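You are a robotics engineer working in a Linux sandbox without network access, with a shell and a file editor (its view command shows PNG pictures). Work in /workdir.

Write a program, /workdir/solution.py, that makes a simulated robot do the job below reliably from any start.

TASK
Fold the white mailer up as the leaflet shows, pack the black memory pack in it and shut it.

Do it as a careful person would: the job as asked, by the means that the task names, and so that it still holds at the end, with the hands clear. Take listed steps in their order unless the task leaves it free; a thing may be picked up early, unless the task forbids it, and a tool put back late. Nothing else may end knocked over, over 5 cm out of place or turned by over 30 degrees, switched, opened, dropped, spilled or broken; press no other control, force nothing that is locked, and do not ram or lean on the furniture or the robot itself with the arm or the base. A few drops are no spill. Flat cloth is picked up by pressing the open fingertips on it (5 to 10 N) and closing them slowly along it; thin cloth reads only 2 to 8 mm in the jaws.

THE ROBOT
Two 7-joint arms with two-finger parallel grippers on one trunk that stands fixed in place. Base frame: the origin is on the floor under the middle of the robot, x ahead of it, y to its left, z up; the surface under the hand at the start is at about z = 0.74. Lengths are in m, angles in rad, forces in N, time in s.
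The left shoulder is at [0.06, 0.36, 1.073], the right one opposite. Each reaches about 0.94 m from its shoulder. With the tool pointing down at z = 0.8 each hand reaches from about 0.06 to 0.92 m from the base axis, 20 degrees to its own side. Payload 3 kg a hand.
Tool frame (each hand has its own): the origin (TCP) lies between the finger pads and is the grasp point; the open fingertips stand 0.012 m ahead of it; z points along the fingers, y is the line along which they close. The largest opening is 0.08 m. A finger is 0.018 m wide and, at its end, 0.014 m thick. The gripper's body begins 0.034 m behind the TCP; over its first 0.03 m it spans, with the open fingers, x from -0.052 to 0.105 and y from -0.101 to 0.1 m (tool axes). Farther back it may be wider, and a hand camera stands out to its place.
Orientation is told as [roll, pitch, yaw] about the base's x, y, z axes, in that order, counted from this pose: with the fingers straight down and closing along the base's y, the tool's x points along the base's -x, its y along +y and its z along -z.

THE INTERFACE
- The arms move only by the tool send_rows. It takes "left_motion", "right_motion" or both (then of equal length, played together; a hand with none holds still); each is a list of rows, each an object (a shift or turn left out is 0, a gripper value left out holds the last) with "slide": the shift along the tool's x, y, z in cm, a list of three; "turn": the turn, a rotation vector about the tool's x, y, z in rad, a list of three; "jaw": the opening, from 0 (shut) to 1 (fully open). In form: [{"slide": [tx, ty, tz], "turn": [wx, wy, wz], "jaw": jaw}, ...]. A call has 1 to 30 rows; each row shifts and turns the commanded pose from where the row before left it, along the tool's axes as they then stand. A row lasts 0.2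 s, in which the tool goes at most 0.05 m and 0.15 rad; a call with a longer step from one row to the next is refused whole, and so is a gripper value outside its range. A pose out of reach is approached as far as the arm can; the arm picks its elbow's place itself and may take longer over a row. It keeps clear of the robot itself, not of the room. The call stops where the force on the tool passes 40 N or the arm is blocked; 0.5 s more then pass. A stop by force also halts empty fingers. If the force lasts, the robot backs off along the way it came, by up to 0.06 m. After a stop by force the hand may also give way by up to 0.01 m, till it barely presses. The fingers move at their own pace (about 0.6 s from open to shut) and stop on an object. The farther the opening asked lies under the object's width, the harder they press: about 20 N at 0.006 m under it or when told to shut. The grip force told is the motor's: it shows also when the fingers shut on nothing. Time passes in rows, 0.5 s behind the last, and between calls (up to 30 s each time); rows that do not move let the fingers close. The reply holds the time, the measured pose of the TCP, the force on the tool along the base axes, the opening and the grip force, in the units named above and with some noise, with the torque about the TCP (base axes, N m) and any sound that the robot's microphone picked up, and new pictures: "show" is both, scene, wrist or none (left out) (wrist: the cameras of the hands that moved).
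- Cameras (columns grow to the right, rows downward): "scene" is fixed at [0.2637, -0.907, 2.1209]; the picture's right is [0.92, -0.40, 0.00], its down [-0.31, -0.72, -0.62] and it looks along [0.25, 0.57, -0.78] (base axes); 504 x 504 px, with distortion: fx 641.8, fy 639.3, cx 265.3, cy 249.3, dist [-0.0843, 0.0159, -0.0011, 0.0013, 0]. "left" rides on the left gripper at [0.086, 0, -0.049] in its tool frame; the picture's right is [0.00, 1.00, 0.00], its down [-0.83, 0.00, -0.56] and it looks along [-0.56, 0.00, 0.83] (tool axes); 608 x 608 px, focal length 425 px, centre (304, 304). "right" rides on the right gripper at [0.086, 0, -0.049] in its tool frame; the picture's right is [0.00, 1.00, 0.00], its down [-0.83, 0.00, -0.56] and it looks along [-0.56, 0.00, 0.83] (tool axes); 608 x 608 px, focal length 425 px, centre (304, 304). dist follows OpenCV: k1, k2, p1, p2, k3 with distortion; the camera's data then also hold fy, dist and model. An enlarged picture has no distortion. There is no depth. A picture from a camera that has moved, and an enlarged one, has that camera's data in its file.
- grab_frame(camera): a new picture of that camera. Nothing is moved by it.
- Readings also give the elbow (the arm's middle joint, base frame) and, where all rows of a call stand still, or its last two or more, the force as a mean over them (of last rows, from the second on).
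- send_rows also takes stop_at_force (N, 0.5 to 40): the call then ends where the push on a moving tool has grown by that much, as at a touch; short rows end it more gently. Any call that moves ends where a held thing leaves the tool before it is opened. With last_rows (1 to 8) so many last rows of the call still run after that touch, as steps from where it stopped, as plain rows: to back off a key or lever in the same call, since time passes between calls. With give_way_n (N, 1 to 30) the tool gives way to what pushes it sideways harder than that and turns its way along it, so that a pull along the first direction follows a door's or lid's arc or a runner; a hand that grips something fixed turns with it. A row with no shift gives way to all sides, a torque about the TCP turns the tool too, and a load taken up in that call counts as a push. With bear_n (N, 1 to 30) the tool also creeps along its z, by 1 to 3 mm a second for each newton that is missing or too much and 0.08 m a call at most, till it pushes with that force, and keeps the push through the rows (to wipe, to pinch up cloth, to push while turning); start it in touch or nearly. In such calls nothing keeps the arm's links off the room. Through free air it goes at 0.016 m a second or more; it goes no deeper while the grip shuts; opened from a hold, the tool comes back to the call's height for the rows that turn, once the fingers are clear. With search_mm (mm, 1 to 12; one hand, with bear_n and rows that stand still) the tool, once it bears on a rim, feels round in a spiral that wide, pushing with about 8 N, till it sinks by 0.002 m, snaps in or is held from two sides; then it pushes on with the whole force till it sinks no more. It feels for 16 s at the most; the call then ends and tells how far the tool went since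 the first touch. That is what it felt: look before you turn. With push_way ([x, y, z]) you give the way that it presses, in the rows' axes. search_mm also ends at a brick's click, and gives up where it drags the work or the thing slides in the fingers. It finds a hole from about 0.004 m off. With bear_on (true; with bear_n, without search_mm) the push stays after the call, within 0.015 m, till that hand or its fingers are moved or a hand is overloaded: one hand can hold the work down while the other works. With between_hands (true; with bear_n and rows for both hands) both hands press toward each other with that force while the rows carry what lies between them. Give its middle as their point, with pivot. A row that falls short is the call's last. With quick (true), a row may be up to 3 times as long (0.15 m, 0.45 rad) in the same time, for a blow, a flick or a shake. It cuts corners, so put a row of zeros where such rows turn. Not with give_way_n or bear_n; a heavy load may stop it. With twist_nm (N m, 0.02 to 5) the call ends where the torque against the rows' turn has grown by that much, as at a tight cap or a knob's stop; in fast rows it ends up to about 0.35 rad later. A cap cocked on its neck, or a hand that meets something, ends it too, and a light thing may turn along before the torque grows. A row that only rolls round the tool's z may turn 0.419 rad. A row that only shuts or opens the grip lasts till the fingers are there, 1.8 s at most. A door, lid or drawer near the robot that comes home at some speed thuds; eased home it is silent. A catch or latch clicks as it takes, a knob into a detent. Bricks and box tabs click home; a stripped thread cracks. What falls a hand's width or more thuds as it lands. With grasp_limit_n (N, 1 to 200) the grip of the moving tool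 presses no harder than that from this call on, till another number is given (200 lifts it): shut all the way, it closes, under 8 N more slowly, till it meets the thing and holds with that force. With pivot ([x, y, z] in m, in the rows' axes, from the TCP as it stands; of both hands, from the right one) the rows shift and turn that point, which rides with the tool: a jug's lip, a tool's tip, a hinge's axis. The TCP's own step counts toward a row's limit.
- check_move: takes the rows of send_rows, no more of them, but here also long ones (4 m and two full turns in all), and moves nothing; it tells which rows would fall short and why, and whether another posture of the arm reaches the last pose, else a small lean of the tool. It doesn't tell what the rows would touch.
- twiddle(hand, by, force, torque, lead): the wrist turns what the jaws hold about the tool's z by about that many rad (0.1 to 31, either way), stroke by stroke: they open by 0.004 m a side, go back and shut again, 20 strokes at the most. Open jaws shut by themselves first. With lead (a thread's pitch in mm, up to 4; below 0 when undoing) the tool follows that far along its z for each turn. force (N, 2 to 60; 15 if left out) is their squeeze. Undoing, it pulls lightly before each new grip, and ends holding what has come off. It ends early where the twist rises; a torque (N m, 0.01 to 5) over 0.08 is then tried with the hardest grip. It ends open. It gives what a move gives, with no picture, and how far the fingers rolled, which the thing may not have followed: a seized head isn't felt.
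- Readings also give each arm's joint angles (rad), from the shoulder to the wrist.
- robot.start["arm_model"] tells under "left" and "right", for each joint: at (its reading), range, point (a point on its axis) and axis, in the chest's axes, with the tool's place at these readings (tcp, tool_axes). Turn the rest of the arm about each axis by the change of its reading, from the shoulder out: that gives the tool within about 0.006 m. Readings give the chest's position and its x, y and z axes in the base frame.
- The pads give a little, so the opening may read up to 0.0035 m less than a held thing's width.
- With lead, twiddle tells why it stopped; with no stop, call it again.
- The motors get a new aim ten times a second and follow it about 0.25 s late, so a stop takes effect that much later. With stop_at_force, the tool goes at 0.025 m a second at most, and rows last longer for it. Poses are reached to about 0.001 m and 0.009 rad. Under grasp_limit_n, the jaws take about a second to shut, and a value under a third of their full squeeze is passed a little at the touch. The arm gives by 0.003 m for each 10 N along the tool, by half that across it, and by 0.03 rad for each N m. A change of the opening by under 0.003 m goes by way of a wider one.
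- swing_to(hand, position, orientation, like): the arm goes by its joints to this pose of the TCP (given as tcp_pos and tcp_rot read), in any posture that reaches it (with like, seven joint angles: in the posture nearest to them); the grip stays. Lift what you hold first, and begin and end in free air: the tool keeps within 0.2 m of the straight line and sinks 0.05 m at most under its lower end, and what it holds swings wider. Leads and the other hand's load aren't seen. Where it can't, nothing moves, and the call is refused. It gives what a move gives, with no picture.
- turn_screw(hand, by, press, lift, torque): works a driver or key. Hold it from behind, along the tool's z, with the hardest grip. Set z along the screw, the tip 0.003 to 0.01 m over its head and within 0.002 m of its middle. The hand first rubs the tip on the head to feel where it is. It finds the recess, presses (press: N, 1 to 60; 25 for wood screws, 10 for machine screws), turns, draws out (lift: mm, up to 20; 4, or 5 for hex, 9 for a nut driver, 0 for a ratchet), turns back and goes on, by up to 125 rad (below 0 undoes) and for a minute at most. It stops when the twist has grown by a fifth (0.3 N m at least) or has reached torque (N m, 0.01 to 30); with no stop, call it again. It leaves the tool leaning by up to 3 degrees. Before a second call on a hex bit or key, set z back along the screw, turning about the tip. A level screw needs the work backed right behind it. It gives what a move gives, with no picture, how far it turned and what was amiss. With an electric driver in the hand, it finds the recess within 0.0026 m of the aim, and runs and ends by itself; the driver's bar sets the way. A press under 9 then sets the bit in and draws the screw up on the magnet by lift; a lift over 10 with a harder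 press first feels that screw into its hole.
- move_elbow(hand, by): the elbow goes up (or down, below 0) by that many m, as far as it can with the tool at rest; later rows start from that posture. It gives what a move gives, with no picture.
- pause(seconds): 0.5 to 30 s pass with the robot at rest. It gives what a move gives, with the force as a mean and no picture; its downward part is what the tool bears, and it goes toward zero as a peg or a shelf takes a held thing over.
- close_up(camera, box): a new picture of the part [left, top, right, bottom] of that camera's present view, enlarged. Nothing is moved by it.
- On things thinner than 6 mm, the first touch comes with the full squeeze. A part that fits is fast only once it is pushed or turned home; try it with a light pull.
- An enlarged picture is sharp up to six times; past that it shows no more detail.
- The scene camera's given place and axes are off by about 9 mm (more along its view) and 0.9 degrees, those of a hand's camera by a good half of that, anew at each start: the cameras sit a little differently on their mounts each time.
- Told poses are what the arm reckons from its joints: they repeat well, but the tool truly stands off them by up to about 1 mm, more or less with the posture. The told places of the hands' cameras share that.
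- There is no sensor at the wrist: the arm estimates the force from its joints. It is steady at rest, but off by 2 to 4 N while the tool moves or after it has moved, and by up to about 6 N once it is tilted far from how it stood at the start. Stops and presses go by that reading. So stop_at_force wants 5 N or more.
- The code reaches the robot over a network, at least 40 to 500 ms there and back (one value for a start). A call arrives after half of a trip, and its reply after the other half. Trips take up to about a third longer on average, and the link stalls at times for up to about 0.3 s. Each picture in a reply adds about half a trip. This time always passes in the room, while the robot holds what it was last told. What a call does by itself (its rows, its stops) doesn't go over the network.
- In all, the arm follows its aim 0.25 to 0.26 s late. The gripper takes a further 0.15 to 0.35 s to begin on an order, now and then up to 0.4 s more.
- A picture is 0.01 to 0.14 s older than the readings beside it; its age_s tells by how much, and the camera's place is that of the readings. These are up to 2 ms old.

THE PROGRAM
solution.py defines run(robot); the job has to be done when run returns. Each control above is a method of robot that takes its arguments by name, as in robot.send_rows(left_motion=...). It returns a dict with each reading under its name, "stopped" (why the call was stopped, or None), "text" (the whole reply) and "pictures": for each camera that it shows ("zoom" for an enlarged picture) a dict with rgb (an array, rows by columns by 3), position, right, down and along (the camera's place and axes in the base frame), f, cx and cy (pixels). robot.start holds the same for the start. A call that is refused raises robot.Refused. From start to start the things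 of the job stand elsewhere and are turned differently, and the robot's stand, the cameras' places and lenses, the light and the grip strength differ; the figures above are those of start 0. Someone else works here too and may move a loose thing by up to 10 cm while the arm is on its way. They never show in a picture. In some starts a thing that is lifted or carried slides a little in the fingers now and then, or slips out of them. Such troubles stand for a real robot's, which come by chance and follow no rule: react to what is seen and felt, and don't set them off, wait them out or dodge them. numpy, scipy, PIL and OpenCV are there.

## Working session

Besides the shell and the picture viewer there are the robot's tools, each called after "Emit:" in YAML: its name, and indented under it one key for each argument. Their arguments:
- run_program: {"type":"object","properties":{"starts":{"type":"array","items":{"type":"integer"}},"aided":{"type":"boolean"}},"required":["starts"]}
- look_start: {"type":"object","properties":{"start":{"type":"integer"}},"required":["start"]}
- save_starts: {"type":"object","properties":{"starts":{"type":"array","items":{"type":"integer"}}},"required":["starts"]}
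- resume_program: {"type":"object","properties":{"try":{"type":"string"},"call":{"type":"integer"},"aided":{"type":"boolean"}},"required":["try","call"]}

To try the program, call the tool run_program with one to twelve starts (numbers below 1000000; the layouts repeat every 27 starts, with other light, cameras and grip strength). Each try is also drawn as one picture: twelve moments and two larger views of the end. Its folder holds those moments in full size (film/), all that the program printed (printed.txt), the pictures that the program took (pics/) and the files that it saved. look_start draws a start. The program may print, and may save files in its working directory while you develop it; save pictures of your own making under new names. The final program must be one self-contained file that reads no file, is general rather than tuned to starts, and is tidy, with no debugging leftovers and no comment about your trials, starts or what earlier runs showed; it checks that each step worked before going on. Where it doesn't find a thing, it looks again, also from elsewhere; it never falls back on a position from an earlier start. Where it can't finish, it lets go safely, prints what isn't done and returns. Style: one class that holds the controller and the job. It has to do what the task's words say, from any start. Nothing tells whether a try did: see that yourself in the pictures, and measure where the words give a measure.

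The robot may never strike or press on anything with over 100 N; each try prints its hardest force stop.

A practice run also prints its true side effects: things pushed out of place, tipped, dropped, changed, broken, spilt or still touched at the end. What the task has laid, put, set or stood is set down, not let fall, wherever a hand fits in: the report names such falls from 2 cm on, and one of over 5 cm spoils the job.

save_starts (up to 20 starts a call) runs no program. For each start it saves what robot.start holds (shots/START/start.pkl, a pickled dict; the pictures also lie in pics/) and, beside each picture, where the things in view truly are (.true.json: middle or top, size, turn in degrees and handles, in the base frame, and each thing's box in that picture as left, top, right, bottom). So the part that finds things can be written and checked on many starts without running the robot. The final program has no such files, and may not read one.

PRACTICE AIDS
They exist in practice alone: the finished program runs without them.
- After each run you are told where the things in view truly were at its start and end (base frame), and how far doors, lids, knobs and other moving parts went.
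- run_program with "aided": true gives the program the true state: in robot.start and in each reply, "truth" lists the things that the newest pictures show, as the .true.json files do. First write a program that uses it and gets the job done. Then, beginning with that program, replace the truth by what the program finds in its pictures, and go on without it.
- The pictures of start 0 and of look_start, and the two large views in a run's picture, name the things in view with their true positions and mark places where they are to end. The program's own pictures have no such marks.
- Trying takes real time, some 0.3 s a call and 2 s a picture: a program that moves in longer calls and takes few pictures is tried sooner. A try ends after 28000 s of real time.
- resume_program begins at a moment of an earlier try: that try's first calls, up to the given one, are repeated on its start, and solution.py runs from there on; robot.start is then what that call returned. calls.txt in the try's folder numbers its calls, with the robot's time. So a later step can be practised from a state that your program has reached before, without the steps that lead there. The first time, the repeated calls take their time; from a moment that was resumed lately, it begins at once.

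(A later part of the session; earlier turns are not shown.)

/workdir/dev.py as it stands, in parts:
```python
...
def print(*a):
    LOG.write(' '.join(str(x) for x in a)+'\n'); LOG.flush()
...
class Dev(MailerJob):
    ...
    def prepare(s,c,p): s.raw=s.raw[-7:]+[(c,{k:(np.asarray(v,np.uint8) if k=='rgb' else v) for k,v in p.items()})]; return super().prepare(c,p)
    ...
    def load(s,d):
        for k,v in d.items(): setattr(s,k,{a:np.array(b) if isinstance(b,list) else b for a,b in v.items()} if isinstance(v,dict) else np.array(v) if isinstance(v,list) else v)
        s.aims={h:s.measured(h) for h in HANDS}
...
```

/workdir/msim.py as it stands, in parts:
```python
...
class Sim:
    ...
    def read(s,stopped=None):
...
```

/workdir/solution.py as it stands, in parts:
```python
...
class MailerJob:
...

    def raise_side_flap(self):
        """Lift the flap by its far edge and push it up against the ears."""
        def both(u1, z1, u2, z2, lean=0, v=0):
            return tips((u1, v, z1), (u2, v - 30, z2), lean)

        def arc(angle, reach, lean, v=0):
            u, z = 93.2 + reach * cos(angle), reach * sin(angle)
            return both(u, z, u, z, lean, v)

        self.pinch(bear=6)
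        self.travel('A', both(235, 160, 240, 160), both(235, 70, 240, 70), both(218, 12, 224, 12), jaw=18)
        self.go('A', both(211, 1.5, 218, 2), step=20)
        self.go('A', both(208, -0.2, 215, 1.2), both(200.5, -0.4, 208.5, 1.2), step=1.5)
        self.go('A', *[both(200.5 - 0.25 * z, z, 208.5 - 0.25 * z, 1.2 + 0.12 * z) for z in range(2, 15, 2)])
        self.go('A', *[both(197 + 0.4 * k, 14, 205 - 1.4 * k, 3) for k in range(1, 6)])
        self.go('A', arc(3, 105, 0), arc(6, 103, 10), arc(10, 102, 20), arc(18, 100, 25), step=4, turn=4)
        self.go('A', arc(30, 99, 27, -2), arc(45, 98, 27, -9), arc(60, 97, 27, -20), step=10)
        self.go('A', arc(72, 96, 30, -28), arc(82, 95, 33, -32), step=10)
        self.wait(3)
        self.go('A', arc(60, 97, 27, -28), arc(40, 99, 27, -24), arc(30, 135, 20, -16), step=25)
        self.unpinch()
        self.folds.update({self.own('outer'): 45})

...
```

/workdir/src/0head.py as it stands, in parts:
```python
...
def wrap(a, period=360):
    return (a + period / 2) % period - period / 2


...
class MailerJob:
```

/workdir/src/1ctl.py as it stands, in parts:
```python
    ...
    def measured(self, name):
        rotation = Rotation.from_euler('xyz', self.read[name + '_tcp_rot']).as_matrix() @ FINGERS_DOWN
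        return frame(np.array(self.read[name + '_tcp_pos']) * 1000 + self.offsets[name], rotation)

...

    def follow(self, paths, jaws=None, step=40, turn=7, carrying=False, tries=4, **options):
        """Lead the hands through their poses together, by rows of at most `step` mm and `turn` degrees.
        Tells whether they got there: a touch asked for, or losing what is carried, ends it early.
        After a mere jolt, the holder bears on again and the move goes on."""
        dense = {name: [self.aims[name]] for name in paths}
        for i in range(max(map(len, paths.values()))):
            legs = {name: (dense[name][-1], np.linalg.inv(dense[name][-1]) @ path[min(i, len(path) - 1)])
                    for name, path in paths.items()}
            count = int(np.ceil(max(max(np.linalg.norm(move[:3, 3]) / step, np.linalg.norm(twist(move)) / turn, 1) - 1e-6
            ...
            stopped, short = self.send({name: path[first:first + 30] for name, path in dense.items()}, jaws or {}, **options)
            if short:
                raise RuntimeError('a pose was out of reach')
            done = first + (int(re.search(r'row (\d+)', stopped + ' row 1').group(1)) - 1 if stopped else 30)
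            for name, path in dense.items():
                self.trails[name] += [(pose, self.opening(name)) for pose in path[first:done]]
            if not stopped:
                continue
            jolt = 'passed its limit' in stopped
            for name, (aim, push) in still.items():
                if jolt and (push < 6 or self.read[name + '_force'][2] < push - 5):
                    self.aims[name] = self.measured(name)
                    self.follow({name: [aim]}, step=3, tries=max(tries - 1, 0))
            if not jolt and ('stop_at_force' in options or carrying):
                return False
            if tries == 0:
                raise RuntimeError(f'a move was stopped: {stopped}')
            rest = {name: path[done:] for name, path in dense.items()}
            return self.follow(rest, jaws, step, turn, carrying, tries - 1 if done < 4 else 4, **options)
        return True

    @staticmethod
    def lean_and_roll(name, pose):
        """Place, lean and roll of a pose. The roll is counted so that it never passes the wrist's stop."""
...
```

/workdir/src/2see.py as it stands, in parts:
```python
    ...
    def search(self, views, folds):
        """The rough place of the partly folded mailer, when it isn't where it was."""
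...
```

```bash
cd /workdir; cat > dv.py <<'E'
import pickle,sys,numpy as np,cv2
out=sys.argv[1]; ims=[]
for f in sys.argv[2:]:
    d=pickle.load(open(f,'rb'))
    for c,p in d['raw'][-2:]: ims.append(np.asarray(p['rgb'])[:,:,::-1])
while len(ims)%2: ims.append(ims[0]*0)
n=3 if len(ims)==6 else 2
rows=[np.hstack(ims[i::2]) for i in range(2)]
cv2.imwrite(out,np.vstack(rows))
E
python3 dv.py v/a.png runs/041_start22/dump240.pkl runs/041_start22/dump271.pkl runs/041_start4/dump487.pkl; awk '$1>=456 && $1<=487' runs/041_start4/trace.txt | sed 's/ q .*//' | cut -c1-170; echo; awk '$1>=412 && $1<=445' runs/041_start26/trace.txt | sed 's/ q .*//' | cut -c1-170
```

```text
456 868 back_up:988 A[ -35.2 -137.3  284.6] F[-0. -1. -0.] j80 B[  0.2 160.1  85. ] F[-1.  0. -2.] j80
457 869 back_up:988 A[ -35.1 -136.9  284.5] F[ 0.  1. -1.] j80 B[ 0.4 87.6 42.4] F[-1.  2. -5.] j80
458 871 back_up:989 A[ -35.  -137.   284.4] F[ 2. -1. -1.] j80 B[ 0.3 60.4 42.3] F[-1.  1. -4.] j80
459 874 crease_tuck_flap:994 A[  0.3   2.2 240.4] F[ 0. -2. -1.] j80 B[-0.  60.2 42.5] F[-1.  2. -5.] j80
460 875 crease_tuck_flap:995 A[ -0.1  43.  184.3] F[ 0. -2. -1.] j80 B[-0.  60.2 42.4] F[-1.  3. -4.] j80
461 878 crease_tuck_flap:996 A[  0.2  42.4 183. ] F[ 1. -3. -3.] j3 B[ 0.1 60.9 42.7] F[-2.  3. -3.] j80
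462 881 crease_tuck_flap:997 A[ -0.1  47.1 164.5] F[-1. -5. -2.] j3 B[ 0.3 60.7 42.1] F[-1.  2. -3.] j80
463 888 crease_tuck_flap:999 A[  0.   47.  164.5] F[ 1. -3. -3.] j3 B[ 0.5 60.8 42.1] F[-2.  1. -3.] j80
464 890 crease_tuck_flap:1000 A[  0.2  47.7 164.4] F[-2. -4. -4.] j80 B[ 0.4 60.1 42.1] F[-1.  1. -5.] j80
465 892 crease_tuck_flap:1001 A[  0.    3.1 179.5] F[ 0.  0. -4.] j80 B[ 0.5 60.  42. ] F[-2.  1. -3.] j80
466 894 shut_lid:1014 A[  0.5  64.4 225.2] F[ 0. -0. -1.] j64 B[ 0.5 60.3 42. ] F[-1.  3. -4.] j80
467 899 shut_lid:1015 A[  1.1  -4.8 116.5] F[ 1. -2.  2.] j64 B[ 0.4 61.1 42.4] F[-2.  4. -2.] j80
468 900 shut_lid:1018 A[  0.5  -7.9 112.1] F[ 2. -1.  2.] j54 B[ 0.4 61.  42.4] F[-2.  4. -4.] j80
469 902 shut_lid:1018 A[  0.6 -10.7 110.5] F[-2.  1. -0.] j46 B[ 0.1 60.1 42.2] F[-1.  2. -4.] j80
470 904 shut_lid:1018 A[  0.6 -13.  111.7] F[-2.  1.  4.] j42 B[ 0.1 60.1 42.2] F[-0.  2. -3.] j80
471 905 shut_lid:1020 A[  0.7 -13.9 110.7] F[-1.  2.  9.] j41 B[-0.  60.1 42.3] F[ 0.  3. -4.] j80
472 906 shut_lid:1020 A[  1.3 -17.6 110. ] F[-3.  3. 10.] j38 B[-0.  60.  42.3] F[-0.  2. -4.] j80
473 908 shut_lid:1020 A[  1.4 -21.2 107.6] F[ 0.  3. 11.] j37 B[-0.  60.1 42.3] F[-0.  3. -5.] j80
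474 909 shut_lid:1021 A[  1.4 -29.2  97.7] F[-2. -1. 18.] j38 B[-0.1 59.9 42.4] F[-2.  3. -4.] j80
475 911 shut_lid:1022 A[  1.9 -34.4  80. ] F[ 0. -7. 16.] j42 B[-0.  60.1 42.3] F[-2.  1. -4.] j80
476 913 shut_lid:1023 A[  3.9 -43.5  85.8] F[ -4. -19.  21.] j37 B[ 0.2 60.4 42.4] F[-6. 11.  6.] j80
477 914 shut_lid:1024 A[ -0.3 -56.6  71. ] F[-1. -1.  1.] j60 B[ 0.1 60.2 42.1] F[-0.  2. -4.] j80
478 917 shut_lid:1025 A[  0.1 -59.2  48.5] F[-1. -2.  4.] j60 B[ 0.1 60.2 42.2] F[-0.  0. -4.] j80
479 926 shut_lid:1026 A[  0.2 -59.1  48.5] F[-0. -1.  3.] j60 B[ 0.1 60.2 42.2] F[ 0.  0. -4.] j80
480 927 shut_lid:1027 A[  0.1 -59.3 106.7] F[-1.  0. -2.] j60 B[ 0.2 60.1 42.1] F[-0.  2. -5.] j80
481 929 close_up:1033 A[  0.  -59.2 106.6] F[ 0.  1. -2.] j60 B[  0.3 110.1  91.6] F[-1.  1. -3.] j80
482 935 inspect:587 A[ -36.5 -138.   284.4] F[-0.  1. -1.] j80 B[-36.6 138.7 286.4] F[ 3.  1. -2.] j80
483 937 straighten:247 A[ -36.7 -138.1  284.6] F[-1. -0. -1.] j80 B[-37.2 139.  284.2] F[ 2.  1. -2.] j80
484 938 inspect:591 A[ -36.6 -138.1  284.5] F[-1. -1.  0.] j80 B[-37.2 139.1 284.4] F[ 3.  1. -2.] j80

412 930 back_up:988 A[ -39.4 -137.6  284.1] F[-1. -1.  1.] j80 B[ -0.1 160.5  84. ] F[-3. -0. -2.] j80
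413 931 back_up:988 A[ -39.5 -137.7  284. ] F[ 0. -1. -1.] j80 B[-1.8 86.1 41.7] F[-4.  1. -3.] j80
414 933 back_up:989 A[ -39.4 -137.8  284. ] F[-2.  0. -0.] j80 B[-1.5 59.6 41.7] F[-3.  0. -2.] j80
415 937 crease_tuck_flap:994 A[ -0.1   2.6 240.6] F[-1. -1.  0.] j80 B[-1.5 59.2 41.7] F[-3. -1. -2.] j80
416 939 crease_tuck_flap:995 A[  0.4  44.6 184.4] F[ 0.  1. -0.] j80 B[-1.6 59.5 41.7] F[-3. -1. -2.] j80
417 941 crease_tuck_flap:996 A[  0.1  44.1 183.6] F[-2. -0. -1.] j3 B[-1.2 60.2 41.8] F[-2.  1. -1.] j80
418 945 crease_tuck_flap:997 A[ -0.2  48.5 164.5] F[-1.  0. -0.] j3 B[-1.3 60.2 41.7] F[-2.  2. -4.] j80
419 952 crease_tuck_flap:999 A[  0.5  48.6 164.2] F[-2. -0. -1.] j3 B[-1.  60.  41.5] F[-2.  2. -4.] j80
420 954 crease_tuck_flap:1000 A[  0.1  48.8 164.5] F[-1.  1. -1.] j80 B[-1.3 59.7 41.8] F[-3. -1. -3.] j80
421 956 crease_tuck_flap:1001 A[ -0.5   3.9 179.1] F[-1.  2. -1.] j80 B[-1.4 59.6 41.9] F[-2. -0. -3.] j80
422 959 shut_lid:1014 A[ -0.2  64.2 225. ] F[-2. -1.  0.] j64 B[-1.4 59.5 41.9] F[-3.  0. -2.] j80
423 964 shut_lid:1015 A[  1.7  -5.  116.8] F[ 1. -4.  4.] j64 B[-1.6 60.4 42. ] F[-5.  3. -1.] j80
424 966 shut_lid:1018 A[  0.8  -8.  112.5] F[-1. -4.  3.] j55 B[-1.6 60.4 41.9] F[-4.  3. -1.] j80
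425 967 shut_lid:1018 A[  0.3 -11.8 111.2] F[-2. -2.  2.] j46 B[-1.5 60.2 42. ] F[-4.  2. -1.] j80
426 969 shut_lid:1018 A[ -0.2 -13.4 110.1] F[-3. -2.  3.] j42 B[-1.8 59.5 41.9] F[-4.  1. -2.] j80
427 970 shut_lid:1020 A[  1.3 -15.5 108.7] F[-0. -1.  2.] j37 B[-1.7 59.8 41.9] F[-3.  0. -2.] j80
428 972 shut_lid:1020 A[ -0.7 -13.2 111.9] F[-4.  2. 11.] j44 B[-1.8 59.7 42. ] F[-4. -1. -3.] j80
429 974 shut_lid:1020 A[ -0.5 -17.1 108.9] F[-2.  4.  9.] j42 B[-1.8 59.8 42. ] F[-4. -1. -3.] j80
430 976 shut_lid:1020 A[ -0.4 -23.9 101. ] F[-1.  1.  2.] j26 B[-1.6 59.7 41.9] F[-2. -1. -4.] j80
431 978 shut_lid:1020 A[ -0.5 -24.7 101.2] F[-2. -1.  4.] j29 B[-1.7 59.7 41.9] F[-2. -1. -4.] j80
432 980 shut_lid:1021 A[  0.3 -30.8  89.7] F[-1. -2.  4.] j28 B[-1.8 59.8 42. ] F[-2. -0. -3.] j80
433 982 shut_lid:1022 A[  0.1 -35.5  73.6] F[-0. -0.  3.] j28 B[-1.7 59.8 41.9] F[-2.  0. -3.] j80
434 985 shut_lid:1023 A[  1.2 -42.3  77.8] F[-4. -3.  6.] j31 B[-1.8 59.9 41.8] F[-3. -1. -1.] j80
435 987 shut_lid:1024 A[ -0.3 -57.4  70.8] F[-2. -1.  3.] j60 B[-1.6 59.7 41.8] F[-2.  0. -3.] j80
436 990 shut_lid:1025 A[  0.2 -59.9  47.3] F[-2. -3.  6.] j60 B[-1.7 59.7 41.8] F[-2. -0. -4.] j80
437 999 shut_lid:1026 A[  0.3 -59.8  47.3] F[-2. -3.  5.] j60 B[-1.7 59.7 41.8] F[-2.  1. -2.] j80
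438 1001 shut_lid:1027 A[ -0.  -60.1 105.6] F[-1. -0.  1.] j60 B[-1.6 59.7 41.7] F[-2.  1. -3.] j80
439 1003 close_up:1033 A[  0.  -60.1 105.5] F[-1. -1.  1.] j60 B[ -0.9 110.1  92.3] F[-3. -3. -4.] j80
440 1010 inspect:587 A[ -36.7 -139.2  283.5] F[-0. -0.  0.] j80 B[-37.6 137.5 286.2] F[-1. -0. -1.] j80
441 1012 straighten:247 A[ -36.7 -139.1  283.5] F[-2. -1.  0.] j80 B[-37.6 138.8 284.7] F[-1.  1.  0.] j80
442 1013 inspect:591 A[ -36.7 -138.9  283.5] F[-1. -0. -0.] j80 B[-37.6 139.2 284.6] F[-3.  0.  2.] j80
```

View /workdir/v/a.png

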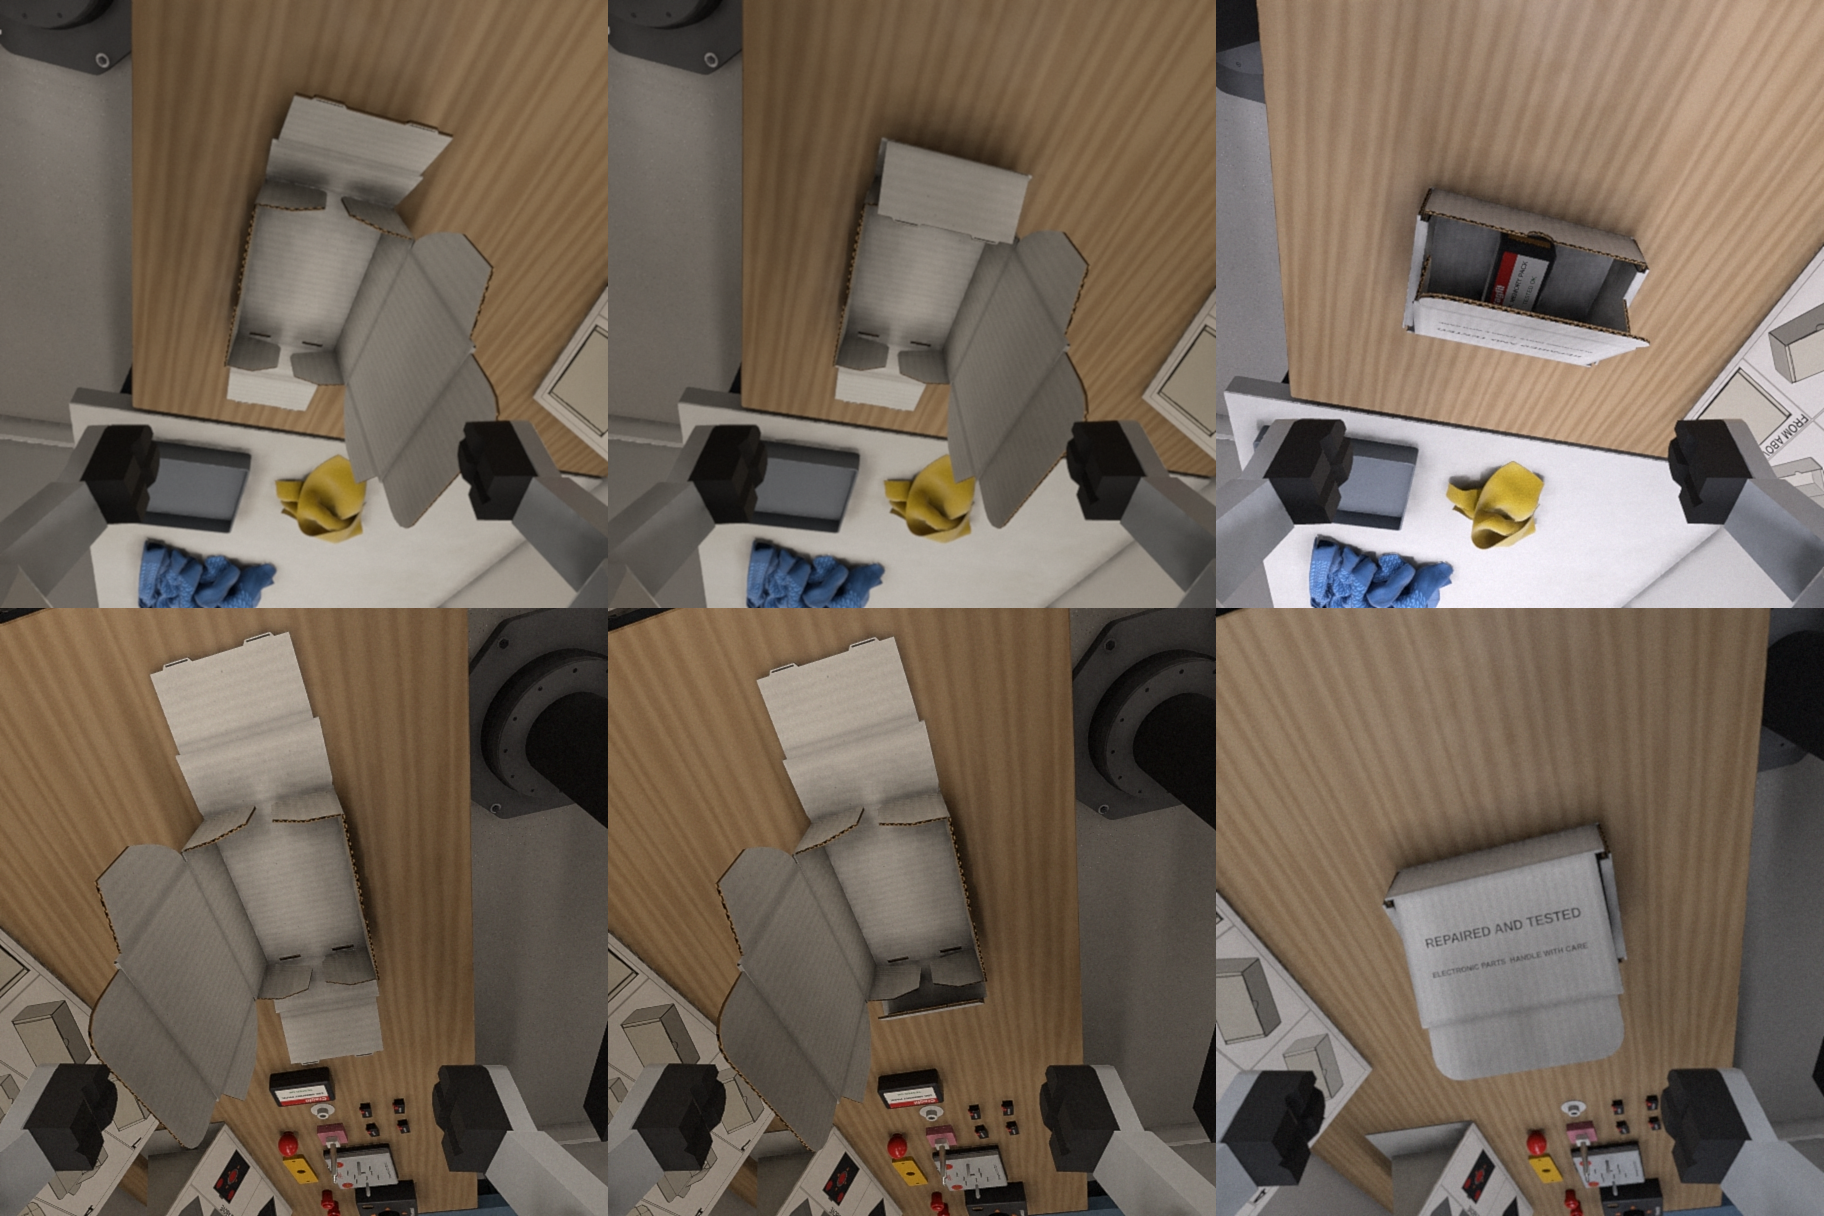

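```bash
cd /workdir; for s in 4 26 0; do echo == $s; grep -E "roll_inner_wall:93[356]|press_wall_home:946" runs/041_start$s/trace.txt | head -22 | sed 's/ B\[.*//' | cut -c1-100; done; grep -n "heard" runs/041_start{0,26}/log.txt | head -8; grep -i -n "click" runs/041_start26/printed.txt | head -3; sed -n 1,60p msim.py
```

```text
== 4
268 536 roll_inner_wall:933 A[78.4 -4.3 16.8] F[0. 1. 1.] j33
269 538 roll_inner_wall:933 A[83.8 -4.5 16.7] F[ 3. -1. -0.] j23
270 539 roll_inner_wall:933 A[86.7 -4.6 17. ] F[ 0. -1.  1.] j18
271 540 roll_inner_wall:933 A[89.6 -4.4 18. ] F[-0.  0.  1.] j11
272 542 roll_inner_wall:933 A[89.4 -4.  17.6] F[-4. -1.  2.] j13
273 543 roll_inner_wall:935 A[89.6 -3.4 13.4] F[-1.  0.  4.] j12
274 545 roll_inner_wall:935 A[89.6 -2.9 12.1] F[-2. -2. 10.] j12
275 546 roll_inner_wall:935 A[89.4 -2.7 12. ] F[ 1. -6. 18.] j12
276 548 roll_inner_wall:936 A[90.5 -2.9 11.3] F[ 1. -4. 13.] j9
280 555 press_wall_home:946 A[88.  -4.  56.3] F[  7. -10.  27.] j0
348 674 roll_inner_wall:933 A[78.  -4.7 17.1] F[ 2.  1. -1.] j33
349 676 roll_inner_wall:933 A[83.1 -4.4 17.4] F[-0.  2. -2.] j24
350 677 roll_inner_wall:933 A[86.2 -4.2 18.3] F[-2.  1.  3.] j19
351 679 roll_inner_wall:933 A[89.3 -3.8 19.1] F[-1.  1.  4.] j12
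352 680 roll_inner_wall:935 A[89.2 -3.1 15.3] F[2. 2. 5.] j12
353 681 roll_inner_wall:935 A[89.2 -2.5 12. ] F[1. 4. 8.] j13
354 683 roll_inner_wall:935 A[89.2 -2.5 11.9] F[ 3. -1. 17.] j13
355 685 roll_inner_wall:936 A[90.5 -2.9 11.6] F[ 4. -2. 10.] j9
359 692 press_wall_home:946 A[88.8 -4.2 55.6] F[ 3. -6. 27.] j0
== 26
223 529 roll_inner_wall:933 A[79.2 -3.9 16.9] F[ 3.  0. -1.] j33
224 532 roll_inner_wall:933 A[83.4 -4.4 17. ] F[-1. -0.  2.] j24
225 534 roll_inner_wall:933 A[86.9 -4.4 18.4] F[-1. -3.  2.] j17
226 536 roll_inner_wall:933 A[91.  -3.9 18.2] F[ 1.  0. -1.] j14
227 537 roll_inner_wall:933 A[89.3 -3.6 17.1] F[2. 1. 1.] j11
228 539 roll_inner_wall:935 A[89.7 -3.6 12.1] F[ 2. -0.  1.] j11
229 540 roll_inner_wall:935 A[89.2 -3.8 10.5] F[ 3. -3.  6.] j12
230 542 roll_inner_wall:935 A[88.8 -3.6 10.4] F[ 4. -4. 11.] j12
231 544 roll_inner_wall:936 A[89.6 -3.3 10.3] F[ 5. -2.  8.] j9
235 552 press_wall_home:946 A[87.5 -3.7 55.9] F[ 5. -6. 21.] j0
301 693 roll_inner_wall:933 A[78.7 -4.3 17.1] F[-1. -2.  2.] j33
302 695 roll_inner_wall:933 A[84.1 -4.3 18.6] F[-0. -0.  2.] j24
303 696 roll_inner_wall:933 A[84.  -4.  17.3] F[-0. -2.  2.] j24
304 698 roll_inner_wall:933 A[87.1 -3.4 18. ] F[-2. -1.  5.] j18
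305 700 roll_inner_wall:933 A[90.2 -3.7 17.7] F[-0. -1.  1.] j14
306 702 roll_inner_wall:933 A[90.1 -3.7 17.7] F[-0. -1.  1.] j11
307 704 roll_inner_wall:935 A[90.1 -3.8 11.9] F[1. 0. 1.] j11
308 705 roll_inner_wall:935 A[89.9 -3.3 10.9] F[ 0. -3.  8.] j11
309 707 roll_inner_wall:935 A[89.6 -3.2 10.1] F[ 1. -7. 16.] j11
310 708 roll_inner_wall:936 A[90.1 -2.9 10. ] F[ 3. -4. 12.] j9
314 717 press_wall_home:946 A[88.6 -3.7 55.9] F[  2. -10.  28.] j0
== 0
296 612 roll_inner_wall:933 A[78.2 -4.1 17.2] F[-2. -1.  0.] j35
297 614 roll_inner_wall:933 A[83.1 -4.4 16.2] F[-3. -0. -1.] j24
298 615 roll_inner_wall:933 A[86.3 -4.4 17.9] F[-3. -2.  2.] j17
299 616 roll_inner_wall:933 A[89.8 -3.9 18.7] F[-1.  0.  0.] j9
300 618 roll_inner_wall:933 A[88.3 -3.5 18.1] F[-0.  0.  3.] j13
301 619 roll_inner_wall:935 A[88.4 -2.9 15.5] F[-1.  1.  8.] j13
302 621 roll_inner_wall:935 A[88.5 -2.5 12.3] F[-1.  0. 12.] j13
303 622 roll_inner_wall:935 A[88.4 -2.4 12.2] F[ 1.  1. 16.] j13
304 624 roll_inner_wall:936 A[89.7 -2.2 12.1] F[ 3. -0. 14.] j9
308 631 press_wall_home:946 A[88.  -3.1 56.5] F[ 4. -6. 29.] j0
377 753 roll_inner_wall:933 A[78.8 -4.4 17.1] F[1. 2. 1.] j34
378 754 roll_inner_wall:933 A[83.7 -4.6 16.8] F[-0. -1.  2.] j24
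379 755 roll_inner_wall:933 A[86.1 -3.8 18. ] F[-3. -3.  4.] j21
380 757 roll_inner_wall:933 A[89.  -3.9 19.6] F[ 1. -2.  8.] j14
381 759 roll_inner_wall:935 A[89.9 -3.3 14.7] F[2. 0. 9.] j13
382 760 roll_inner_wall:935 A[90.  -3.1 11.9] F[-0.  0. 10.] j13
383 762 roll_inner_wall:935 A[90.  -2.9 11.8] F[ 3. -4. 17.] j13
384 763 roll_inner_wall:936 A[90.3 -2.8 11.8] F[ 3. -3. 14.] j12
388 770 press_wall_home:946 A[88.9 -3.9 57.6] F[  4. -10.  33.] j0
runs/041_start0/log.txt:26:   [308] press_wall_home:946 heard: click, click
runs/041_start26/log.txt:21:   [229] roll_inner_wall:935 heard: click, click
runs/041_start26/log.txt:30:   [307] roll_inner_wall:935 heard: click, click
"""Own approximate model of the mailer and two floating hands (dev only)."""
import numpy as np, mujoco, cv2, pickle
from scipy.spatial.transform import Rotation as Rot
R0=np.diag([-1.,1.,-1.])
def mir(p,su=1,sv=1): return [(su*a,sv*b) for a,b in p]
def rect(a,b,c,d): return [(a,c),(b,c),(b,d),(a,d)]
EAR=[(90,59.5),(139,59.5),(142.7,63.5),(142.7,92),(117.5,106),(90,107.7)]
WING=[(82,112.5),(89,113.2),(96.2,117),(104.5,124.2),(111.8,133.2),(116.8,141),(126,158.2),(126,197.5),(82.8,213)]
TUCK=[(-77.2,219.2),(77.2,219.2)]+[(56.2+21*np.cos(a),245+21*np.sin(a)) for a in np.linspace(0,np.pi/2,5)]+[(-56.2-21*np.cos(a),245+21*np.sin(a)) for a in np.linspace(np.pi/2,0,5)]
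P={'base':(None,(0,0),None,0,[rect(-85,85,-56.5,56.5)]+[mir(r,s) for s in(1,-1) for r in(rect(89.2,93.2,-56.5,56.5),rect(85,89.2,-18,18),rect(85,89.2,41.5,56.5),rect(85,89.2,-56.5,-41.5))]),
 'front wall':('base',(0,-56.5),(0,-1),181,[rect(-90.5,90.5,-109.5,-56.5)]),
 'back wall':('base',(0,56.5),(0,1),181,[rect(-90.5,90.5,56.5,109.6)]),
 'lid':('back wall',(0,109.6),(0,1),165,[rect(-82.5,82.5,109.6,219.2)]),
 'tuck flap':('lid',(0,219.2),(0,1),154,[TUCK])}
for n,s in(('right',1),('left',-1)):
    P[n+' front ear']=('front wall',(90*s,-83),(s,0),48,[mir(EAR,s,-1)])
    P[n+' back ear']=('back wall',(90*s,83),(s,0),48,[mir(EAR,s)])
    P[n+' outer wall']=('base',(93.2*s,0),(s,0),113,[mir(rect(93.2,146.3,-58.2,58.2),s)])
    P[n+' wall top']=(n+' outer wall',(146.3*s,0),(s,0),108,[mir(rect(146.3,153.2,-54,54),s)])
    P[n+' inner wall']=(n+' wall top',(153.2*s,0),(s,0),108,[mir(q,s) for q in([(153.2,-54),(204.5,-51),(204.5,51),(153.2,54)],rect(204.5,207.6,19,40),rect(204.5,207.6,-40,-19))])
    P[n+' lid wing']=('lid',(82*s,160),(s,0),100,[mir(WING,s)])
HAND={'body':[(x*a,y*b,z) for x,y,z in((17,97,-34),(24,102,-45),(31.6,102,-85),(31.6,60,-104)) for a in(1,-1) for b in(1,-1)],
 'side':[(x,y,z) for x in(-52,-30) for y in(-16,16) for z in(-44,-86)],
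 'cam':[(x,y,z) for x in(72,109) for y in(-21,21) for z in(-47,-85)],
 'mount':[(x,y,z) for x in(30,90) for y in(-10,10) for z in(-85,-100)],
 'wrist':[(46*np.cos(a),46*np.sin(a),z) for a in np.arange(12)*np.pi/6 for z in(-104,-270)]}
FING=[(x*a,y,z) for x,w,z in((8.7,11.5,12.1),(8.9,17,-6),(10.5,26,-36)) for a in(1,-1) for y in(0,w)]
from scipy.spatial import ConvexHull
HULL={k:np.unique(ConvexHull(np.array(v,float)).equations.round(5),axis=0) for k,v in HAND.items()}
def _edges(v):
    v=np.array(v,float); return np.vstack([np.linspace(v[a],v[b],12) for t in ConvexHull(v).simplices for a,b in((t[0],t[1]),(t[1],t[2]),(t[0],t[2]))])
HP=np.unique(np.vstack([_edges(v) for v in HAND.values()]).round(0),axis=0)[::3]
def _samp(n):
    out=[]
    for q in P[n][4]:
        q=np.array(q,float)
        for a,b in zip(q,np.roll(q,1,0)): out+=list(np.linspace(a,b,int(np.linalg.norm(a-b)/5)+2))
        out+=[(x,y) for x in np.arange(q[:,0].min(),q[:,0].max(),12) for y in np.arange(q[:,1].min(),q[:,1].max(),12) if cv2.pointPolygonTest(q.astype('f4'),(x,y),False)>0]
    out=np.array(out)-P[n][1]; return np.vstack([np.c_[out,np.full(len(out),z)] for z in(-1.5,1.5)])
SAMP={n:_samp(n) for n in P if n!='base'}
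def build(pose,mu,pack,edge):
    meshes=[]
    def mesh(v):
        meshes.append('<mesh name="m%d" vertex="%s"/>'%(len(meshes),' '.join('%.5f'%(x/1000) for p in v for x in p))); return 'm%d'%(len(meshes)-1)
    def body(n):
        par,o,d,L,polys=P[n]
        if par is None: s='<body name="base" pos="%g %g 0.7415" euler="0 0 %g"><freejoint/>'%pose
        else:
            po=P[par][1]; s='<body name="%s" pos="%g %g 0"><joint name="%s" axis="%g %g 0" damping="%g" armature="2e-5"/>'%(n,(o[0]-po[0])/1000,(o[1]-po[1])/1000,n,d[1],-d[0],L*4e-5)
        for q in polys:
            q=np.array(q,float)-o; lo,hi=q.min(0),q.max(0)
            if len(q)==4 and len(set(q[:,0].round(3)))==2 and len(set(q[:,1].round(3)))==2:
                s+='<geom class="card" type="box" pos="%g %g 0" size="%g %g 0.0015"/>'%(*((lo+hi)/2000),*((hi-lo)/2000))
            else: s+='<geom class="card" type="mesh" mesh="%s"/>'%mesh([(a,b,z) for a,b in q for z in(-1.5,1.5)])
        return s+''.join(body(k) for k in P if P[k][0]==n)+'</body>'
    hands=act=eq=''
    for h in('left','right'):
        hands+='<body name="%s" gravcomp="1"><inertial pos="0 0 0" mass="1" diaginertia=".01 .01 .01"/>'%h
        for i,(t,ax) in enumerate([('slide','1 0 0'),('slide','0 1 0'),('slide','0 0 1'),('hinge','0 0 1'),('hinge','0 1 0'),('hinge','1 0 0')]):
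            k=2400 if i<3 else 33
```

```bash
cd /workdir; for s in 4 26 0; do echo == $s; grep -E "raise_side_flap:91[0-5]" runs/041_start$s/trace.txt | sed 's/ q .*//' | cut -c1-130 | sed 's/raise_side_flap//' | grep -v ":910\|:915" | head -16; done; grep -n "def raise_side_flap" -A22 runs/041_start4/solution.py | cut -c1-150 | tail -15
```

```text
== 4
242 486 :911 A[213.2 -11.7   8.3] F[10.  3.  2.] j19 B[-59.2 -57.1  26. ] F[-8. -2. 13.] j3
243 488 :912 A[212.2 -14.7   8.8] F[14.  2.  3.] j18 B[-59.7 -57.   26.1] F[-8. -1. 14.] j3
244 492 :913 A[195.8 -15.3  27.6] F[ 3.  1. -0.] j18 B[-60.  -56.7  26.1] F[-10.  -1.  13.] j3
245 494 :914 A[148.3 -35.4  79.9] F[ 2.  0. -0.] j18 B[-59.3 -56.6  26. ] F[-7. -0. 13.] j3
298 582 :911 A[207.5 -12.9  13.6] F[ 2.  2. -1.] j18 B[-57.6 -57.8  25.8] F[-2. -4. 12.] j3
299 584 :912 A[204.8 -15.9  14. ] F[-0.  2. -1.] j18 B[-57.6 -57.7  25.8] F[-3. -3. 14.] j3
300 587 :913 A[194.3 -15.4  32.6] F[ 2.  1. -1.] j18 B[-57.5 -57.6  25.7] F[-2. -3. 11.] j3
301 590 :914 A[147.8 -35.3  85.3] F[ 3.  1. -2.] j18 B[-57.5 -57.5  25.6] F[-1. -2. 12.] j3
322 624 :911 A[213.1 -12.3   8.9] F[ 9.  5. -0.] j18 B[-59.2 -57.3  25.8] F[-9. -5. 14.] j3
323 625 :912 A[212.  -15.2   9.4] F[16.  4.  3.] j17 B[-59.8 -57.   25.8] F[-10.  -3.  13.] j3
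324 629 :913 A[195.5 -15.   27.5] F[ 2.  2. -3.] j18 B[-59.  -56.2  25.8] F[-4. -2. 10.] j3
325 632 :914 A[149.  -35.1  79.9] F[ 2.  1. -2.] j18 B[-58.5 -56.3  25.8] F[-5. -0. 12.] j3
== 26
197 471 :911 A[213.7 -11.1   8. ] F[8. 1. 1.] j18 B[-59.1 -57.4  25.9] F[-2. -4. 15.] j3
198 473 :912 A[212.7 -14.2   8.1] F[14.  1.  3.] j17 B[-59.9 -57.1  26. ] F[-5. -4. 13.] j3
199 477 :913 A[196.  -15.   27.3] F[ 1. -0. -0.] j18 B[-60.  -56.9  26. ] F[-6. -3. 15.] j3
200 480 :914 A[149.2 -34.9  80.1] F[2. 0. 0.] j18 B[-59.6 -57.   25.9] F[-3. -3. 15.] j3
252 585 :911 A[207.3 -12.   15.4] F[ 0. -1.  0.] j18 B[-56.3 -57.7  26.5] F[-2. -2. 11.] j3
253 587 :912 A[205.2 -14.5  14.9] F[ 1. -1.  1.] j18 B[-56.3 -57.6  26.4] F[ 0. -2. 10.] j3
254 592 :913 A[193.9 -13.8  34. ] F[-1. -0. -1.] j18 B[-56.3 -57.5  26.3] F[-0. -2. 10.] j3
255 594 :914 A[147.4 -34.   86.1] F[ 1. -2. -2.] j18 B[-56.3 -57.4  26.3] F[-1. -2. 10.] j3
275 635 :911 A[212.5 -11.8   9.3] F[5. 1. 1.] j18 B[-57.8 -57.1  26.1] F[-8. -5. 10.] j3
276 637 :912 A[211.6 -15.    9.9] F[12.  1.  4.] j18 B[-58.  -57.2  26.1] F[-7. -4. 11.] j3
277 641 :913 A[195.5 -15.3  27.6] F[ 1. -2. -3.] j18 B[-57.5 -55.7  26. ] F[-5. -2. 11.] j3
278 644 :914 A[148.4 -35.9  79.7] F[ 1. -3. -2.] j18 B[-56.9 -56.5  26.2] F[-4. -2. 10.] j3
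== 0
270 561 :911 A[213.  -12.3   8.7] F[8. 4. 1.] j18 B[-58.3 -57.1  26.6] F[-2. -3. 14.] j3
271 563 :912 A[211.8 -15.3   8.3] F[11.  1.  2.] j18 B[-58.8 -56.9  26.5] F[-4. -4. 15.] j3
272 567 :913 A[196.3 -15.7  27.4] F[3. 2. 2.] j18 B[-59.4 -56.2  26.3] F[-5. -3. 15.] j3
273 570 :914 A[148.5 -35.7  80.2] F[2. 1. 1.] j18 B[-59.2 -56.3  26.2] F[-4. -3. 14.] j3
326 658 :911 A[205.6 -10.9  15.4] F[2. 0. 1.] j18 B[-57.1 -57.3  25.5] F[ 0. -3. 14.] j3
327 660 :912 A[203.9 -13.4  15.8] F[ 0. -1.  2.] j18 B[-57.1 -57.2  25.4] F[ 1. -2. 11.] j3
328 664 :913 A[192.1 -12.8  34.9] F[-2. -1. -0.] j18 B[-57.1 -57.1  25.3] F[-1. -3. 12.] j3
329 667 :914 A[144.5 -33.9  86.6] F[0. 0. 1.] j18 B[-57.1 -57.   25.2] F[-0. -1. 10.] j3
350 701 :911 A[212.6 -11.3   9.5] F[6. 1. 1.] j19 B[-59.4 -56.9  25.7] F[-10.  -6.  16.] j3
351 703 :912 A[211.6 -14.4   9.6] F[12. -1.  3.] j18 B[-59.9 -56.8  25.8] F[-8. -4. 14.] j3
352 707 :913 A[195.2 -14.7  28. ] F[ 0. -2. -1.] j18 B[-59.3 -56.1  25.4] F[-6. -2. 14.] j3
353 709 :914 A[148.4 -34.9  79.8] F[ 1. -2. -0.] j18 B[-58.8 -56.3  25.4] F[-3. -2. 14.] j3
906-
907-        self.pinch(bear=6)
908-        self.travel('A', both(235, 160, 240, 160), both(235, 70, 240, 70), both(218, 12, 224, 12), jaw=18)
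909-        self.go('A', both(211, 1.5, 218, 2), step=20)
910-        self.go('A', both(208, -0.2, 215, 1.2), both(200.5, -0.4, 208.5, 1.2), step=1.5)
911-        self.go('A', *[both(200.5 - 0.25 * z, z, 208.5 - 0.25 * z, 1.2 + 0.12 * z) for z in range(2, 15, 2)])
912-        self.go('A', *[both(197 + 0.4 * k, 14, 205 - 1.4 * k, 3) for k in range(1, 6)])
913-        self.go('A', arc(3, 105, 0), arc(6, 103, 10), arc(10, 102, 20), arc(18, 100, 25), step=4, turn=4)
914-        self.go('A', arc(30, 99, 27, -2), arc(45, 98, 27, -9), arc(60, 97, 27, -20), step=10)
915-        self.go('A', arc(72, 96, 30, -28), arc(82, 95, 33, -32), step=10)
916-        self.wait(3)
917-        self.go('A', arc(60, 97, 27, -28), arc(40, 99, 27, -24), arc(30, 135, 20, -16), step=25)
918-        self.unpinch()
919-        self.folds.update({self.own('outer'): 45})
920-
```

```bash
cd /workdir; python3 - <<'E'
import re
p='src/1ctl.py'; s=open(p).read()
old=s[s.index("            jolt = 'passed its limit' in stopped"):s.index("        return True\n\n    @staticmethod\n    def lean_and_roll")]
new='''            for name, (aim, push) in still.items():
                if np.linalg.norm((aim - self.measured(name))[:3, 3]) > 1.5 and self.read[name + '_force'][2] < push - 4:
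                    self.aims[name] = self.measured(name)
                    self.follow({name: [aim]}, step=3, tries=2)
            force = re.search(r'passed its limit\\D*(\\d+)', stopped)
            if not force and ('stop_at_force' in options or carrying):
                return False
            if tries == 0 or (force and int(force.group(1)) > 40):
                raise RuntimeError(f'a move was stopped: {stopped}')
            rest = {name: path[done:] for name, path in dense.items()}
            return self.follow(rest, jaws, step, turn, carrying, tries - 1, **options)
'''
s=s.replace(old,new).replace("carrying=False, tries=4,","carrying=False, tries=6,")
open(p,'w').write(s)
E
grep -h "passed its limit" runs/041_start22/calls.txt | head -2 | cut -c1-400; grep -h JOLT runs/041_start22/log.txt | head -3;  grep -h JOLT runs/041_start{0,4,22}/log.txt | sed 's/.*\] //; s/stopped in row [0-9]*//' | cut -c1-70 | sort | uniq -c | sort -rn | awk '{print}' | head -30
cat > pv.py <<'E'
import pickle,glob,numpy as np,cv2,importlib.util,sys,os
src=''.join(open(f).read() for f in sorted(glob.glob('/workdir/src/*.py'))); M={}; exec(src,M); globals().update({k:v for k,v in M.items() if not k.startswith('__')})
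np.set_printoptions(precision=1,suppress=True,linewidth=200)
TN={'front':'front wall','back':'back wall','lid':'lid','tuck':'tuck flap'}
for _m,_w in(('+','right'),('-','left')):
    for _a,_b in(('front ear','front ear'),('back ear','back ear'),('outer','outer wall'),('top','wall top'),('inner','inner wall'),('wing','lid wing')): TN[_a+_m]=_w+' '+_b
def load(f):
    d=pickle.load(open(f,'rb')); g=MailerJob.__new__(MailerJob); g.read=d['read']; g.mounts=d['mounts']; g.offsets=d['offsets']
    g.place,g.folds=d['expect'][0].copy(),dict(d['expect'][1]); views=[g.prepare(c,p) for c,p in d['raw'][-2:]]
    m=d['th'].get('white mailer'); tp=None if m is None else np.r_[np.array(m['centre'][:2])*1000+d['bias'][:2],g.place[2]+wrap(m['yaw']-g.place[2])]
    tf={**g.folds,**{k:d['th'][v]['now'] for k,v in TN.items() if v in d['th']}}
    return g,views,tp,tf,d
E
python3 - <<'E'
from pv import *
ims=[]
for f in ('041_start22/dump240','041_start4/dump418','041_start0/dump%s'%sorted(os.listdir('runs/041_start0'))[8][4:7]):
    g,views,tp,tf,d=load('runs/%s.pkl'%f); print(f,d['what'])
    ims.append(np.vstack([cv2.applyColorMap(np.clip((v['warmth']+0.8)/1.1*255,0,255).astype('u1'),cv2.COLORMAP_TURBO)[:520] for v in views]))
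cv2.imwrite('v/a.png',np.hstack(ims))
E
```

```text
   [280] roll_inner_wall:930 stopped in row 4 (left hand): JOLT at 43 N 
   [282] roll_inner_wall:930 stopped in row 7 (left hand): JOLT at 47 N 
   [284] roll_inner_wall:930 stopped in row 7 (left hand): JOLT at 47 N 
    307 shut_lid:1025  (left hand): JOLT at 42 N 
    231 shut_lid:1025  (left hand): JOLT at 43 N 
    174 shut_lid:1025  (left hand): JOLT at 44 N 
    132 shut_lid:1025  (left hand): JOLT at 41 N 
    125 shut_lid:1022  (left hand): JOLT at 45 N 
     88 shut_lid:1021  (left hand): JOLT at 45 N 
     81 shut_lid:1021  (left hand): JOLT at 44 N 
     76 shut_lid:1022  (left hand): JOLT at 44 N 
     75 shut_lid:1021  (left hand): JOLT at 47 N 
     65 shut_lid:1025  (left hand): JOLT at 45 N 
     65 shut_lid:1021  (left hand): JOLT at 46 N 
     57 shut_lid:1021  (left hand): JOLT at 43 N 
     48 shut_lid:1021  (left hand): JOLT at 42 N 
     43 shut_lid:1022  (left hand): JOLT at 43 N 
     38 shut_lid:1022  (left hand): JOLT at 46 N 
     29 shut_lid:1022  (left hand): JOLT at 47 N 
     24 roll_inner_wall:930  (left hand): JOLT at 46 N 
     19 shut_lid:1022  (left hand): JOLT at 42 N 
     16 roll_inner_wall:930  (left hand): JOLT at 47 N 
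     15 shut_lid:1025  (left hand): JOLT at 40 N 
     14 roll_inner_wall:930  (left hand): JOLT at 45 N 
     14 roll_inner_wall:930  (left hand): JOLT at 44 N 
     12 shut_lid:1021  (left hand): JOLT at 48 N 
     11 shut_lid:1025  (left hand): JOLT at 46 N 
      9 shut_lid:1022  (left hand): JOLT at 48 N 
      7 shut_lid:1021  (left hand): JOLT at 49 N 
      6 roll_inner_wall:930  (left hand): JOLT at 48 N 
      6 roll_inner_wall:930  (left hand): JOLT at 43 N 
      4 shut_lid:1022  (left hand): JOLT at 41 N 
      4 shut_lid:1021  (left hand): JOLT at 40 N 
041_start22/dump240 Raising a side flap
041_start4/dump418 Folding a wing in
041_start0/dump205 Raising the back wall
```

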